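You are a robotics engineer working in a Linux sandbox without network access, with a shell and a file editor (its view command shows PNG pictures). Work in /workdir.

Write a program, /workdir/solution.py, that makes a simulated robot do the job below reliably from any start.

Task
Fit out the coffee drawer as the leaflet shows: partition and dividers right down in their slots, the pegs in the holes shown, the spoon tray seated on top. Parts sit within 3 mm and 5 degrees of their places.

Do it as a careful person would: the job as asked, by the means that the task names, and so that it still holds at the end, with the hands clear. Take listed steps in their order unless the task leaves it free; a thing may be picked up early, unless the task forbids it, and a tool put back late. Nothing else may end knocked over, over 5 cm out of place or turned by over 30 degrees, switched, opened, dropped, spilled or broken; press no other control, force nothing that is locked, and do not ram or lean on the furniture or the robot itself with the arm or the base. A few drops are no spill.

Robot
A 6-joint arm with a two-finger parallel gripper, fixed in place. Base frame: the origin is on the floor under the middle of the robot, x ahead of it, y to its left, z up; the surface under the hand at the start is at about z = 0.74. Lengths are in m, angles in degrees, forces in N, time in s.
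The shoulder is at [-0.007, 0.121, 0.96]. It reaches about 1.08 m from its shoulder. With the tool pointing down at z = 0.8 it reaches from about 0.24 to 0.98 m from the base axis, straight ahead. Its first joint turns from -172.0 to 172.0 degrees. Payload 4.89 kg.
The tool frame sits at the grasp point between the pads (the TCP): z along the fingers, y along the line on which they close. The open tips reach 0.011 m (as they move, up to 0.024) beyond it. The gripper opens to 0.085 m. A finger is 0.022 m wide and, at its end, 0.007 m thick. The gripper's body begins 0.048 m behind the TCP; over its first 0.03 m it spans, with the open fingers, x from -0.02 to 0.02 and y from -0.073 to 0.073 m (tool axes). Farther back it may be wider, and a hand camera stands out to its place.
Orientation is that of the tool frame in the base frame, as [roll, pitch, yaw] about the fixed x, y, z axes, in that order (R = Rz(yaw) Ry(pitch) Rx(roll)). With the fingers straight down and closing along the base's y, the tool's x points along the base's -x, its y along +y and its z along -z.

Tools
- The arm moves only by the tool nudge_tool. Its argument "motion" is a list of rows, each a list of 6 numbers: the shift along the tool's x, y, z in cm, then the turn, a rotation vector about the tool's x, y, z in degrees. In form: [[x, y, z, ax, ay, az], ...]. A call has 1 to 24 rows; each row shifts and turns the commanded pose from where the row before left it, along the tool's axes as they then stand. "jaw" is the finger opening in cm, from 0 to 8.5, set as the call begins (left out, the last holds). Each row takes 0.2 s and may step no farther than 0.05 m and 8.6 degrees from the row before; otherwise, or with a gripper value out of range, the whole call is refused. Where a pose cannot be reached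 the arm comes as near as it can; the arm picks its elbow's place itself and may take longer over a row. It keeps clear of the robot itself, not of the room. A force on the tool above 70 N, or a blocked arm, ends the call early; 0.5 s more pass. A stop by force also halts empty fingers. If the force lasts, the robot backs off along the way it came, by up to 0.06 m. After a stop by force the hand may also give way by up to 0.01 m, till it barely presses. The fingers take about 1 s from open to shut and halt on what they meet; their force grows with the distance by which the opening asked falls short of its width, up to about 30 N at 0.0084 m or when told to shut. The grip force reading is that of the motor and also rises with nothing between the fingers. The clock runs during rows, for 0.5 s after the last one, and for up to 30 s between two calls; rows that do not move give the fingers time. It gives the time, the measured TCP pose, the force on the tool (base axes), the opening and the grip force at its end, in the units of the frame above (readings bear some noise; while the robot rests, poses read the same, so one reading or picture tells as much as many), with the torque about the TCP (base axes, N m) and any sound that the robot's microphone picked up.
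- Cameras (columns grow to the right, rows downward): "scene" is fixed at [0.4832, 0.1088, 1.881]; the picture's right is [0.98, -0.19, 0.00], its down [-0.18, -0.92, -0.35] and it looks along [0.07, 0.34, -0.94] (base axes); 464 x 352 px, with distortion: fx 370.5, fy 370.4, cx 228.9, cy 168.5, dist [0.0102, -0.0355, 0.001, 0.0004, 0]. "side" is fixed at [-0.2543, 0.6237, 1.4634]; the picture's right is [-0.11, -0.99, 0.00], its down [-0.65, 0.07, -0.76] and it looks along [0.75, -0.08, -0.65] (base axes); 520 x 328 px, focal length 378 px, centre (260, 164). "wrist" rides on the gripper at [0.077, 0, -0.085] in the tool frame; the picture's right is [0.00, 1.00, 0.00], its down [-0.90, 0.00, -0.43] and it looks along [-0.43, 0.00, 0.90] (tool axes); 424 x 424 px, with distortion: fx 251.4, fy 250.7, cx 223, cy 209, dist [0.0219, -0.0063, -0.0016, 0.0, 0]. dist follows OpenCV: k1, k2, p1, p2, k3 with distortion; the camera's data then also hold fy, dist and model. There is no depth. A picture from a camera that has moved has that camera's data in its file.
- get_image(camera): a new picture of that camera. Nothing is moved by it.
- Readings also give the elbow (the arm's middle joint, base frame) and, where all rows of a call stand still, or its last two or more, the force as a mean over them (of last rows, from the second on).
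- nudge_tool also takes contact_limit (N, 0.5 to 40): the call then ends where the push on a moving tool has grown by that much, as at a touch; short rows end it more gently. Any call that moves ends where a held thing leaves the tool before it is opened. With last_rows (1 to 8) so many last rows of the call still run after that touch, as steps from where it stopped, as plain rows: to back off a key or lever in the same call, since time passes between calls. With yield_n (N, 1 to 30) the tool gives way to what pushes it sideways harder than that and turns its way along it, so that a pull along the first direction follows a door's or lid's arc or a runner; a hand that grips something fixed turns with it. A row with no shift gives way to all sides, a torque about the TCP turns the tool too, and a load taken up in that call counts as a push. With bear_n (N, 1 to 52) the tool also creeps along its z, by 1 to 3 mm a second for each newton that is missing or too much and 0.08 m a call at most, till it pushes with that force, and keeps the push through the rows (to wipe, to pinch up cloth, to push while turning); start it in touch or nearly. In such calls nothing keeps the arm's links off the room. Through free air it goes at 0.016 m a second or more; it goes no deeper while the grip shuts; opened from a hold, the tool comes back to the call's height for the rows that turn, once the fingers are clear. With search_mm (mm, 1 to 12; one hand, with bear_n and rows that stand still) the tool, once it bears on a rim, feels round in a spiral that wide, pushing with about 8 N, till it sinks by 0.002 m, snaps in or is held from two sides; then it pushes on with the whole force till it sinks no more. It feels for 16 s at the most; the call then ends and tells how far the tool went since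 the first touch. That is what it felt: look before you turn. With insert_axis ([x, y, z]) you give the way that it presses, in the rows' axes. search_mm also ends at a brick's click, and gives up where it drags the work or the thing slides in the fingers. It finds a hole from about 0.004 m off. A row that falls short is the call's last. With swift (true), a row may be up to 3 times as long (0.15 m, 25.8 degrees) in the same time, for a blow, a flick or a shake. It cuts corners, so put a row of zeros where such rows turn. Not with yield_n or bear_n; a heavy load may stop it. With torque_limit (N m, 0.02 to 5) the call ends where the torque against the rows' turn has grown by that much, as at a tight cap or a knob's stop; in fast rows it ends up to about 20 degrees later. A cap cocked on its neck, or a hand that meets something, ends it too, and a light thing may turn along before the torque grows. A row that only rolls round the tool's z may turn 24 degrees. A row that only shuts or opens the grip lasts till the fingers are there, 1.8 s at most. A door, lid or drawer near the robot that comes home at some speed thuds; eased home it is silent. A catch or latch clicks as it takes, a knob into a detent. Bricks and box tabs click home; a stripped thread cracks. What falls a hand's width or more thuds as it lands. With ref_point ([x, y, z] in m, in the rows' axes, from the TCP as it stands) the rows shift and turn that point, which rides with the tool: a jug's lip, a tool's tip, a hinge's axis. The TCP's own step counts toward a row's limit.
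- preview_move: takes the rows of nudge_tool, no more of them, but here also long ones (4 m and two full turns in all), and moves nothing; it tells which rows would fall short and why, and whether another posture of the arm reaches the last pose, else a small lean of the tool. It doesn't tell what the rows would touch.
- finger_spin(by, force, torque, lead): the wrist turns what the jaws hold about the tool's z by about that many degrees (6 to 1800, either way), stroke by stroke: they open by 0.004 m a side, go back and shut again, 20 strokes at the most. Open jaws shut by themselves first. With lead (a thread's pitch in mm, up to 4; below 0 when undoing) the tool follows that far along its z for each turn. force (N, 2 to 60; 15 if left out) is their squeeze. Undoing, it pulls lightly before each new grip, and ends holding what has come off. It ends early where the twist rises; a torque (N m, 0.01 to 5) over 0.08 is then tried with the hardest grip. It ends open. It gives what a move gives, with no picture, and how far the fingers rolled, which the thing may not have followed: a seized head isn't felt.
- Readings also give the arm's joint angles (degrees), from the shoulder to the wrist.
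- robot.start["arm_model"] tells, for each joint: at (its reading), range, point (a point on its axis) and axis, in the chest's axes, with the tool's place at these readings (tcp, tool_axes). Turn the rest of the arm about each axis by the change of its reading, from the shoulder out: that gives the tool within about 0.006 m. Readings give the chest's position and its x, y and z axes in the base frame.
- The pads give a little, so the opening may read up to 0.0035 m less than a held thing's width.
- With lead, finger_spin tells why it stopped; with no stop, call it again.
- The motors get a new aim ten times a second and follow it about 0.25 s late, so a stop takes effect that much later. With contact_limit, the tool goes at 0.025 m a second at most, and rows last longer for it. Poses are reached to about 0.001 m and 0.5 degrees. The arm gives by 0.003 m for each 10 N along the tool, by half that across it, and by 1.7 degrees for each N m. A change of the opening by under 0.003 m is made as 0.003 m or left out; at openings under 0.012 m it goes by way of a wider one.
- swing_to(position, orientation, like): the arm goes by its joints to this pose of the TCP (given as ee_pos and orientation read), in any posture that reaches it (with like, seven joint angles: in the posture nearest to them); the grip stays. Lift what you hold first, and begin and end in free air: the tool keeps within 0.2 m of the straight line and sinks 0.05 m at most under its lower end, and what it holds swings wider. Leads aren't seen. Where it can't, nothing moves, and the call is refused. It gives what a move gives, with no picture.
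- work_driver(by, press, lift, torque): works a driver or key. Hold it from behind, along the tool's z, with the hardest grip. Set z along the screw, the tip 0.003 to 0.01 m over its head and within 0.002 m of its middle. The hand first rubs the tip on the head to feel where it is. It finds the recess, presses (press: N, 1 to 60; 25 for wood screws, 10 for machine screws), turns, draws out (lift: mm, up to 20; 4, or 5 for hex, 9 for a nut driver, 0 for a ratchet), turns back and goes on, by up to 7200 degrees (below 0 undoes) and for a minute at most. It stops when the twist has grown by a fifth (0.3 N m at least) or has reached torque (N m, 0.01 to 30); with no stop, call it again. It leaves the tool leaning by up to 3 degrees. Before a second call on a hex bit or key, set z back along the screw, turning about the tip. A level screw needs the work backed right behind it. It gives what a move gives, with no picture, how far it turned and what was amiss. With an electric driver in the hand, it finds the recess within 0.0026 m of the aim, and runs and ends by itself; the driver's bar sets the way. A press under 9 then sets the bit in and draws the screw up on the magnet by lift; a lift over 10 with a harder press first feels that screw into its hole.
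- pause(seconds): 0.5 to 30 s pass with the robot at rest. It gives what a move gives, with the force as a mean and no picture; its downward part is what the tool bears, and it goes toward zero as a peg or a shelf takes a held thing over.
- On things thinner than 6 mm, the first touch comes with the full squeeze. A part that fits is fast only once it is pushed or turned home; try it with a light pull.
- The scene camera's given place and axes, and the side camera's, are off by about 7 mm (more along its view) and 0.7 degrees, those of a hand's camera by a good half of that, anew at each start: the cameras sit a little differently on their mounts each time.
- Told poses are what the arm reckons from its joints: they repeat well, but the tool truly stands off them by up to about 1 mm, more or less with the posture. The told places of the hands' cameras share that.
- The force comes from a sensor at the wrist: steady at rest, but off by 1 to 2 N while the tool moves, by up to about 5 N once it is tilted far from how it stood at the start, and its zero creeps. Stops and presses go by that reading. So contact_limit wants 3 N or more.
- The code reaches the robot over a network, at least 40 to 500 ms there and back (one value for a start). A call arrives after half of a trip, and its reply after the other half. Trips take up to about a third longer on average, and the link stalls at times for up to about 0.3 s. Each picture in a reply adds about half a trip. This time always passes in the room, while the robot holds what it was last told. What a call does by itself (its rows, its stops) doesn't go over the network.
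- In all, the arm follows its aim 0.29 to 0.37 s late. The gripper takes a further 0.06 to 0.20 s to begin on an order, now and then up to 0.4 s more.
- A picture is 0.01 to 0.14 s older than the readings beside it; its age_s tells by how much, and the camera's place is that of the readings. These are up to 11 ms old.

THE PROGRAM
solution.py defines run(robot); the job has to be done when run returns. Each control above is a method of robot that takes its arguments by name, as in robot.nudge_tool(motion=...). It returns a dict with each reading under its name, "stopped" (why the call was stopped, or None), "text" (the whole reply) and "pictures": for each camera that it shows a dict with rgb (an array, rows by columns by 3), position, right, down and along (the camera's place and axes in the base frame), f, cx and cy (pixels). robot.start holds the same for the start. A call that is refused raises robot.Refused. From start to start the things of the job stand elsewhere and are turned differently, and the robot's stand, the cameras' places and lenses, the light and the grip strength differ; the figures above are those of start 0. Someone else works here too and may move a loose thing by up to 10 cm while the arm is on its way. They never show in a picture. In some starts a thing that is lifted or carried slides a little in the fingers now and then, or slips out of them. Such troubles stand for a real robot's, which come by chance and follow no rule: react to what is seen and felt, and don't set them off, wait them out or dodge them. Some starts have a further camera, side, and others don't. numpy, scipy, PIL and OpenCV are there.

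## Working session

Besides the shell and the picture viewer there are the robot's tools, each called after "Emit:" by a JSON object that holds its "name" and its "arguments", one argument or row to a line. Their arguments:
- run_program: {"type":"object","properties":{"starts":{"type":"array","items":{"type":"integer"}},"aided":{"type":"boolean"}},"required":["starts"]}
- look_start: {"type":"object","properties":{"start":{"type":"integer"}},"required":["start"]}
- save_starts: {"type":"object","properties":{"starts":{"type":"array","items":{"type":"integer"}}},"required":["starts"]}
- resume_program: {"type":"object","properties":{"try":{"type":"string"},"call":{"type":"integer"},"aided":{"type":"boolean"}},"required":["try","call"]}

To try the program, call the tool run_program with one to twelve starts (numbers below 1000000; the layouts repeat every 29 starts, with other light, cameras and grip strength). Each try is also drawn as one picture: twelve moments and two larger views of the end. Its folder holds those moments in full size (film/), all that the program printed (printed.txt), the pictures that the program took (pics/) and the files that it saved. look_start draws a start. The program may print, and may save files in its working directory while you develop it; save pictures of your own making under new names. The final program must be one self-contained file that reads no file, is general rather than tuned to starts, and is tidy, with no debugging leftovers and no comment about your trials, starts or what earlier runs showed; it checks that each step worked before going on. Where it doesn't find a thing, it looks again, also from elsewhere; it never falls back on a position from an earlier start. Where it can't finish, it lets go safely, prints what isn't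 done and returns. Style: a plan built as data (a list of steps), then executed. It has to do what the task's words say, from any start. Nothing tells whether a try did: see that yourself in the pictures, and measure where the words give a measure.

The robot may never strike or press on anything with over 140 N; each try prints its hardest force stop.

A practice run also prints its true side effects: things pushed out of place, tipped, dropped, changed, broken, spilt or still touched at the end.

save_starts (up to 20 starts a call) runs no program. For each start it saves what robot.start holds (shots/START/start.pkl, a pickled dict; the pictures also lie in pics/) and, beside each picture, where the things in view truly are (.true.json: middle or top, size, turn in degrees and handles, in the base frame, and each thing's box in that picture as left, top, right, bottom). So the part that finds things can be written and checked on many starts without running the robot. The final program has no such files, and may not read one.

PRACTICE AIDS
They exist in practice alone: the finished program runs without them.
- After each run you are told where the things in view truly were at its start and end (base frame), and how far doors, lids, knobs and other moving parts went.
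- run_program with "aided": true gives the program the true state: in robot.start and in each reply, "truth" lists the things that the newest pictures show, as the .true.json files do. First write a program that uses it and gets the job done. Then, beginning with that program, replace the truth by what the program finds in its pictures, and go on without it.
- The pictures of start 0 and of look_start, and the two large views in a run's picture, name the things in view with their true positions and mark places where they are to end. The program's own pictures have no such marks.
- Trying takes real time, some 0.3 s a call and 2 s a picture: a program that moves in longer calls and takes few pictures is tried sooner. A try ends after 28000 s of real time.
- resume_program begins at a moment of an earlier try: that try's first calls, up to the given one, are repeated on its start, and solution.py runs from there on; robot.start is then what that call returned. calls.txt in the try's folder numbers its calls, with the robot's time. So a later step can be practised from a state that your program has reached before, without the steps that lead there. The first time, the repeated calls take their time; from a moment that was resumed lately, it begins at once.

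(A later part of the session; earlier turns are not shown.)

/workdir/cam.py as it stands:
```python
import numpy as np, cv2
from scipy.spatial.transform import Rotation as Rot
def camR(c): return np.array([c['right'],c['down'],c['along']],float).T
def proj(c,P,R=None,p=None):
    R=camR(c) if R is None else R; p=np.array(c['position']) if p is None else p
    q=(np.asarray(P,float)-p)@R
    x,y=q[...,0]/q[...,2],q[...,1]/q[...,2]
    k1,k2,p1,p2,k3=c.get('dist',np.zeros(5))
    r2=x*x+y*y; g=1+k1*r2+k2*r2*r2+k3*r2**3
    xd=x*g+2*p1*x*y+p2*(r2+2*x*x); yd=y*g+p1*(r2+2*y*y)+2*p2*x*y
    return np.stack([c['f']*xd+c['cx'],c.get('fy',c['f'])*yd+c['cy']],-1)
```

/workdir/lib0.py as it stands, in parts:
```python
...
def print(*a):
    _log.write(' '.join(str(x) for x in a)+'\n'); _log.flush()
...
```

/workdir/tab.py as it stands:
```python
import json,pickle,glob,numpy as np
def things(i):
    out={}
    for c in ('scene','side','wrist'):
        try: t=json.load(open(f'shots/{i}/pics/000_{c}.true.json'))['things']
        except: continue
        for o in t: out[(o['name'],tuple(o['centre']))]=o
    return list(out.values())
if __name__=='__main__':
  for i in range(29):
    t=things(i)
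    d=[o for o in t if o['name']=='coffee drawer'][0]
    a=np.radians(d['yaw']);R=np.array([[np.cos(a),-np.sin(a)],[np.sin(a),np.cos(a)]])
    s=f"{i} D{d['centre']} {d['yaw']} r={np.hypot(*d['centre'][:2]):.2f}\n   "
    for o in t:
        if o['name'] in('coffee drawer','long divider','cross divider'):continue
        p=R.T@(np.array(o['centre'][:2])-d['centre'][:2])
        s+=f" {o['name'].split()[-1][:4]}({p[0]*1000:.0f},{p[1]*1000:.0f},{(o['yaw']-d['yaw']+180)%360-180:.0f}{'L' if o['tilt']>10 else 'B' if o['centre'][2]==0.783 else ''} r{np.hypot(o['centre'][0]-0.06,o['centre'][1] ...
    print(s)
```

View /workdir/v/a.png

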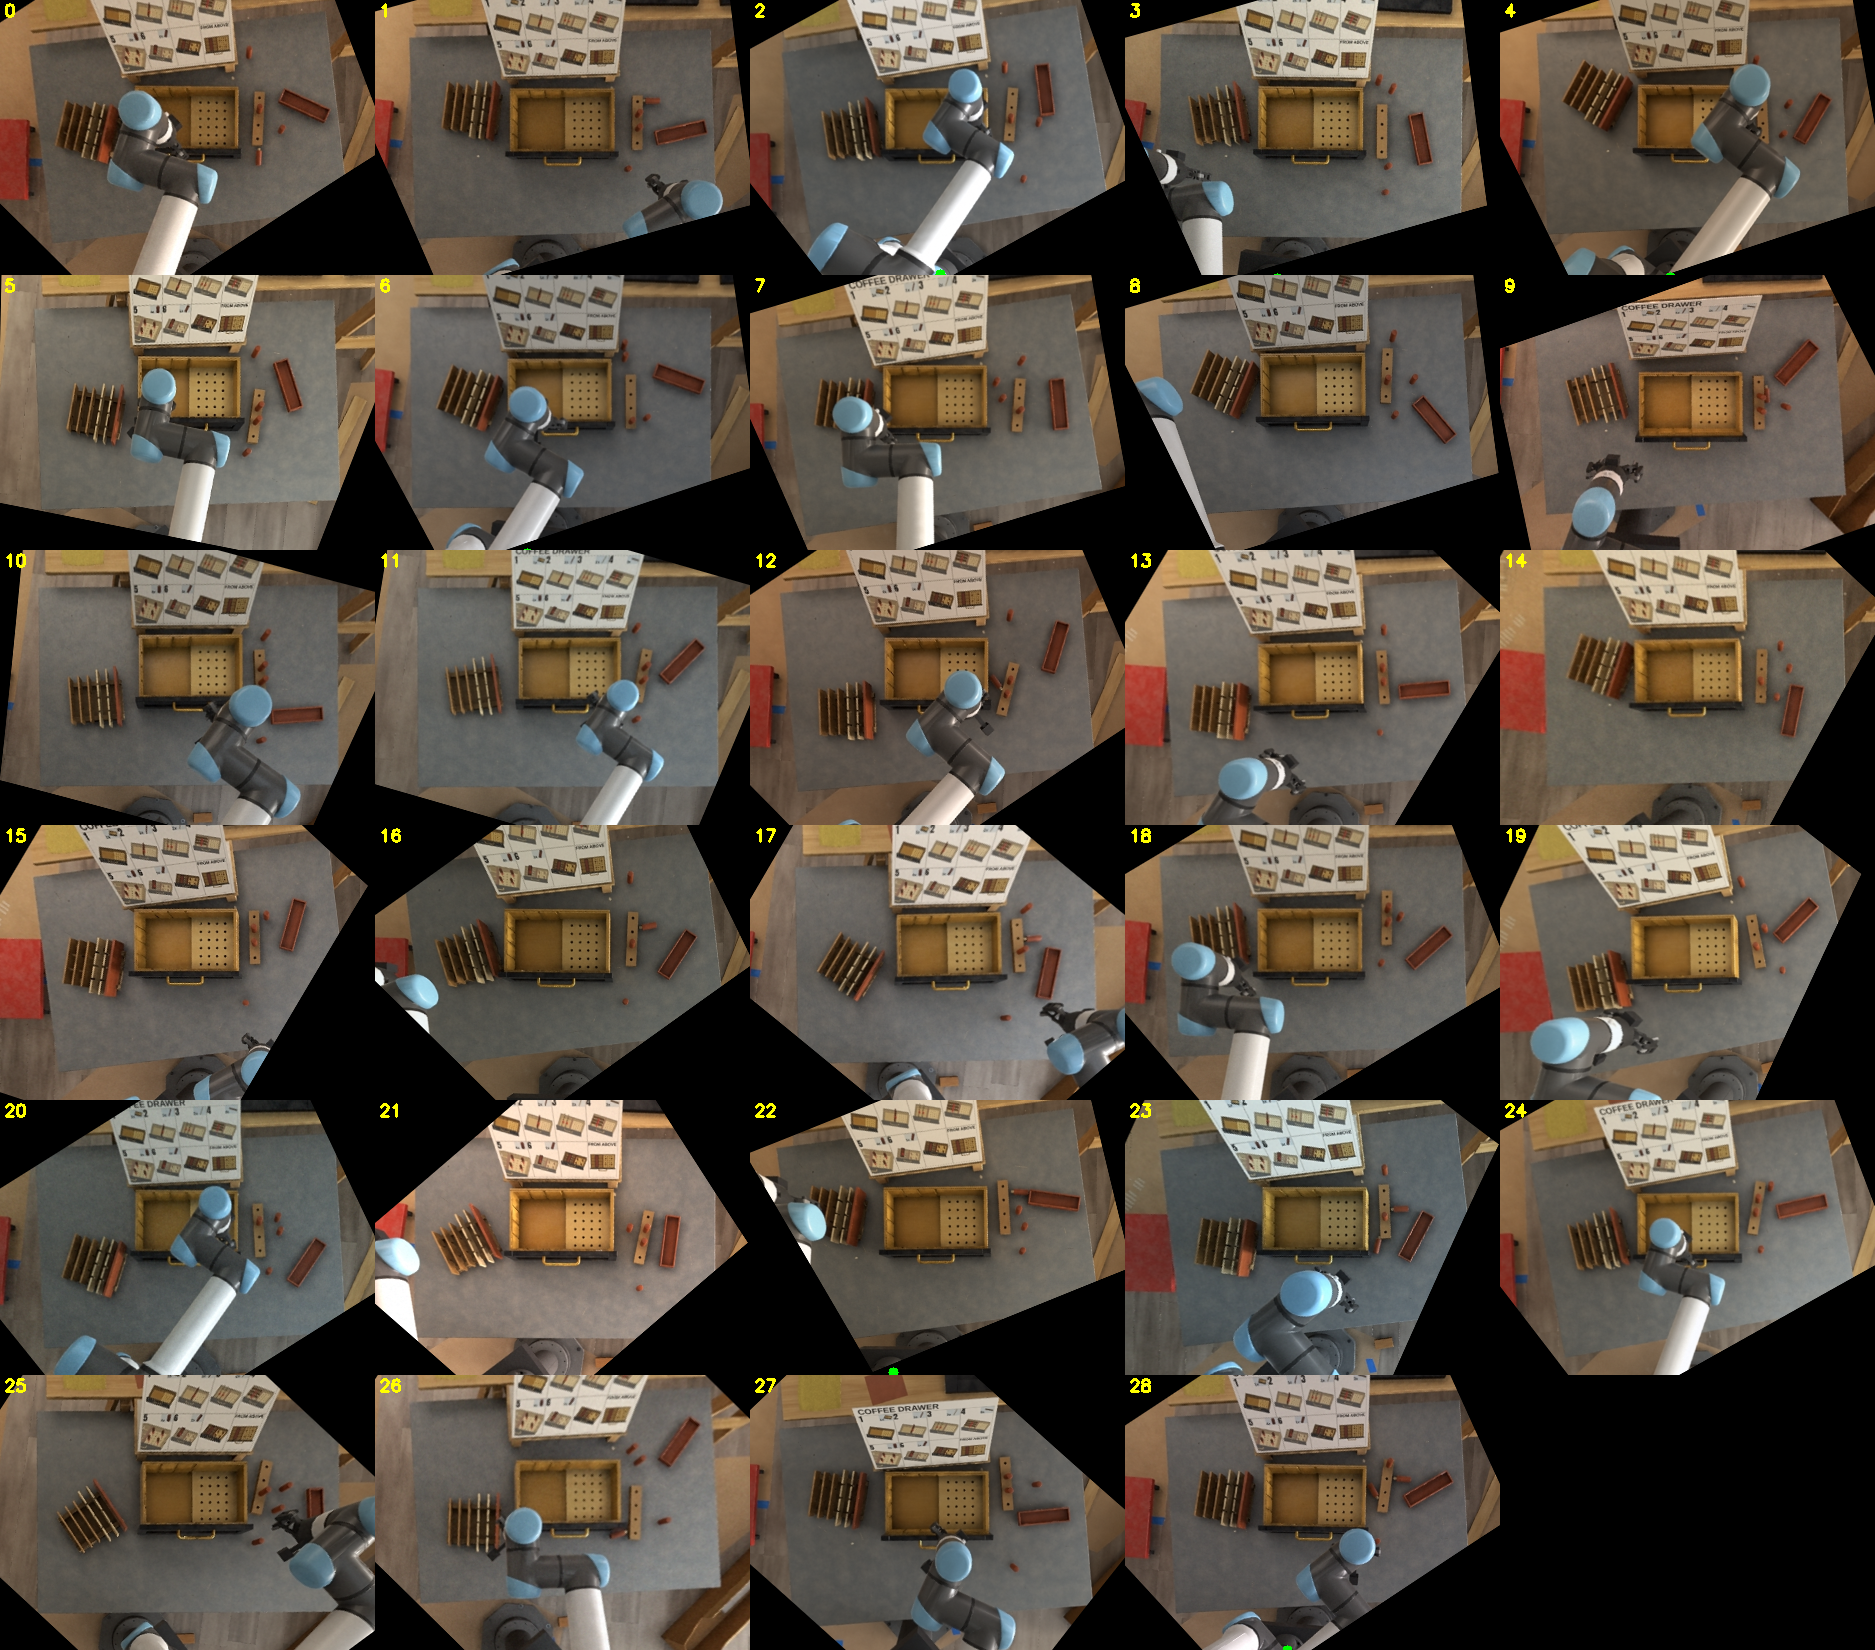

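View /workdir/v/b.png

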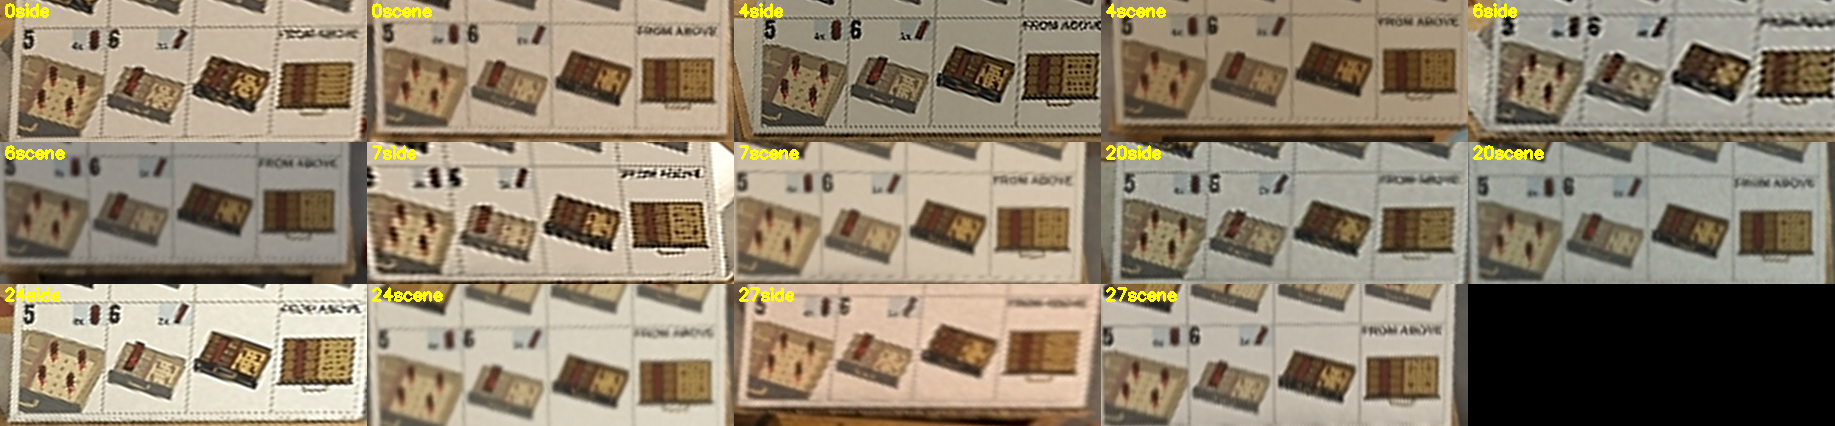

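```bash
cd /workdir
cat > col2.py <<'E'
import pickle,numpy as np,cv2
from cam import *
from tab import things
def Rz(a):
    a=np.radians(a); return np.array([[np.cos(a),-np.sin(a),0],[np.sin(a),np.cos(a),0],[0,0,1.]])
import collections
S=collections.defaultdict(list)
for cn in ('scene','wrist'):
  for i in range(29):
    s=pickle.load(open(f'shots/{i}/start.pkl','rb')); t=things(i)
    d=[o for o in t if o['name']=='coffee drawer'][0]; R=Rz(d['yaw']); O=np.r_[d['centre'][:2],0]+R@[0.0927,0.027,0]
    c=s['pictures'][cn]; im=c['rgb'].astype(float)
    def col(P):
        P=np.array(P); u=proj(c,P).round().astype(int); ok=(u[:,0]>=0)&(u[:,0]<im.shape[1])&(u[:,1]>=0)&(u[:,1]<(225 if cn=='wrist' else im.shape[0]))&((P-c['position'])@c['along']>0.05)
        return np.median(im[u[ok,1],u[ok,0]],0) if ok.mean()>0.4 else None
    g=lambda xs,ys,z:np.array([[x,y,z] for x in np.linspace(*xs,8) for y in np.linspace(*ys,8)])
    tb=col(g((-0.45,0.3),(-0.35,-0.2),0.74)@R.T+O)
    if tb is None: tb=col(g((-0.2,0.3),(-0.3,-0.19),0.74)@R.T+O)
    if tb is None: continue
    items={'table':tb,'board':col(g((-0.07,0.07),(-0.07,0.07),0.764)@R.T+O),'floor':col(g((-0.23,-0.12),(-0.06,0.06),0.754)@R.T+O)}
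    for o in t:
        P=lambda xs,ys,z:g(xs,ys,0)@Rz(o['yaw']).T+[*o['centre'][:2],z]
        if o['name']=='spoon tray': items['tray']=col(P((-0.012,0.012),(-0.08,0.08),0.755))
        if o['name']=='drilled peg block': items['block']=col(P((-0.012,0.012),(-0.09,0.09),0.76))
    for k,v in items.items():
        if v is None: continue
        l=np.log(v+4)-(np.log(tb+4) if k!='table' else 0)
        S[cn,k].append([l[0]-l[1],l[1]-l[2],l[1]])
for k,v in S.items(): print(k,len(v),np.percentile(v,[0,15,50,85,100],axis=0).T.round(2).tolist())
import glob
for f,pts in (('runs/007_start22/v00.pkl',dict(table=(350,150),part=(135,110),partside=(152,130),long=(210,105),cross=(243,130),crossside=(300,130),rack=(228,130))),('runs/007_start22/v15.pkl',dict(table=(330,150),peg=(228,140),pegtop=(85,142),spig=(228,90),block=(200,55),tray=(200,250))),('runs/004_start0/rack1.pkl',dict(table=(130,100),part=(170,120),long=(222,90),cross=(305,110),rack=(245,110))),('runs/004_start0/peg1.pkl',dict(table=(150,150),peg=(231,160),spig=(228,200),block=(236,265),wall=(335,240),panel=(360,170)))):
    im=cv2.blur(pickle.load(open(f,'rb'))['pictures']['wrist']['rgb'].astype(np.float32),(3,3)); L=np.log(im+4); t=L[pts['table'][::-1]]
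    print({k:[round(float(z),2) for z in ((l:=L[p[::-1]]-t)[0]-l[1],l[1]-l[2],l[1])] for k,p in pts.items()})
E
python3 col2.py
```

```text
  File "/workdir/col2.py", line 33
    print({k:[round(float(z),2) for z in ((l:=L[p[::-1]]-t)[0]-l[1],l[1]-l[2],l[1])] for k,p in pts.items()})
                                           ^^^^^^^^^^^^^^^
SyntaxError: assignment expression cannot be used in a comprehension iterable expression
```

```bash
cd /workdir; sed -i '$d' col2.py; cat >> col2.py <<'E'
    print({k:(np.array([[1,-1,0],[0,1,-1],[0,1,0]])@(L[p[::-1]]-t)).round(2).tolist() for k,p in pts.items()})
E
python3 col2.py
```

```text
('scene', 'table') 29 [[-0.13, -0.01, 0.01, 0.07, 0.11], [-0.03, 0.01, 0.04, 0.09, 0.14], [4.45, 4.5, 4.59, 4.7, 4.87]]
('scene', 'board') 29 [[-0.03, 0.18, 0.2, 0.23, 0.27], [0.0, 0.43, 0.47, 0.49, 0.51], [-0.28, 0.1, 0.19, 0.28, 0.36]]
('scene', 'floor') 29 [[-0.11, 0.28, 0.32, 0.34, 0.37], [-0.1, 0.52, 0.66, 0.71, 0.75], [-0.21, -0.19, -0.09, 0.02, 0.2]]
('scene', 'tray') 29 [[0.35, 0.58, 0.62, 0.64, 0.67], [0.22, 0.25, 0.31, 0.34, 0.42], [-0.93, -0.81, -0.73, -0.6, -0.5]]
('scene', 'block') 12 [[0.04, 0.22, 0.29, 0.33, 0.34], [0.24, 0.29, 0.34, 0.39, 0.41], [-0.15, -0.13, -0.04, 0.03, 0.06]]
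('wrist', 'table') 24 [[-0.07, -0.02, 0.01, 0.04, 0.11], [-0.01, 0.02, 0.03, 0.06, 0.11], [4.58, 4.7, 4.81, 4.96, 5.12]]
('wrist', 'floor') 11 [[0.22, 0.27, 0.32, 0.33, 0.36], [0.42, 0.46, 0.63, 0.7, 0.73], [-0.29, -0.26, -0.18, -0.0, 0.18]]
('wrist', 'board') 7 [[0.2, 0.2, 0.21, 0.22, 0.22], [0.46, 0.47, 0.49, 0.5, 0.51], [0.04, 0.06, 0.08, 0.14, 0.28]]
('wrist', 'block') 2 [[0.25, 0.28, 0.35, 0.42, 0.45], [0.37, 0.37, 0.39, 0.4, 0.41], [-0.18, -0.16, -0.12, -0.08, -0.07]]
{'table': [0.0, 0.0, 0.0], 'part': [0.55, 0.27, -0.22], 'partside': [0.47, 0.32, -0.73], 'long': [0.11, 0.2, 0.54], 'cross': [0.27, 0.4, 0.08], 'crossside': [0.33, 0.5, -0.83], 'rack': [0.28, 0.44, -1.05]}
{'table': [0.0, 0.0, 0.0], 'peg': [0.62, 0.33, -0.58], 'pegtop': [0.61, 0.28, -0.56], 'spig': [0.17, 0.3, 0.06], 'block': [0.24, 0.36, -0.05], 'tray': [0.5, 0.17, -0.55]}
{'table': [0.0, 0.0, 0.0], 'part': [0.59, 0.35, 0.02], 'long': [0.1, 0.22, 0.79], 'cross': [0.3, 0.48, -0.22], 'rack': [0.3, 0.49, -0.72]}
{'table': [0.0, 0.0, 0.0], 'peg': [0.69, 0.36, -0.59], 'spig': [0.12, 0.25, 0.39], 'block': [0.27, 0.43, 0.01], 'wall': [0.3, 0.82, 0.33], 'panel': [0.01, -0.06, -1.1]}
```

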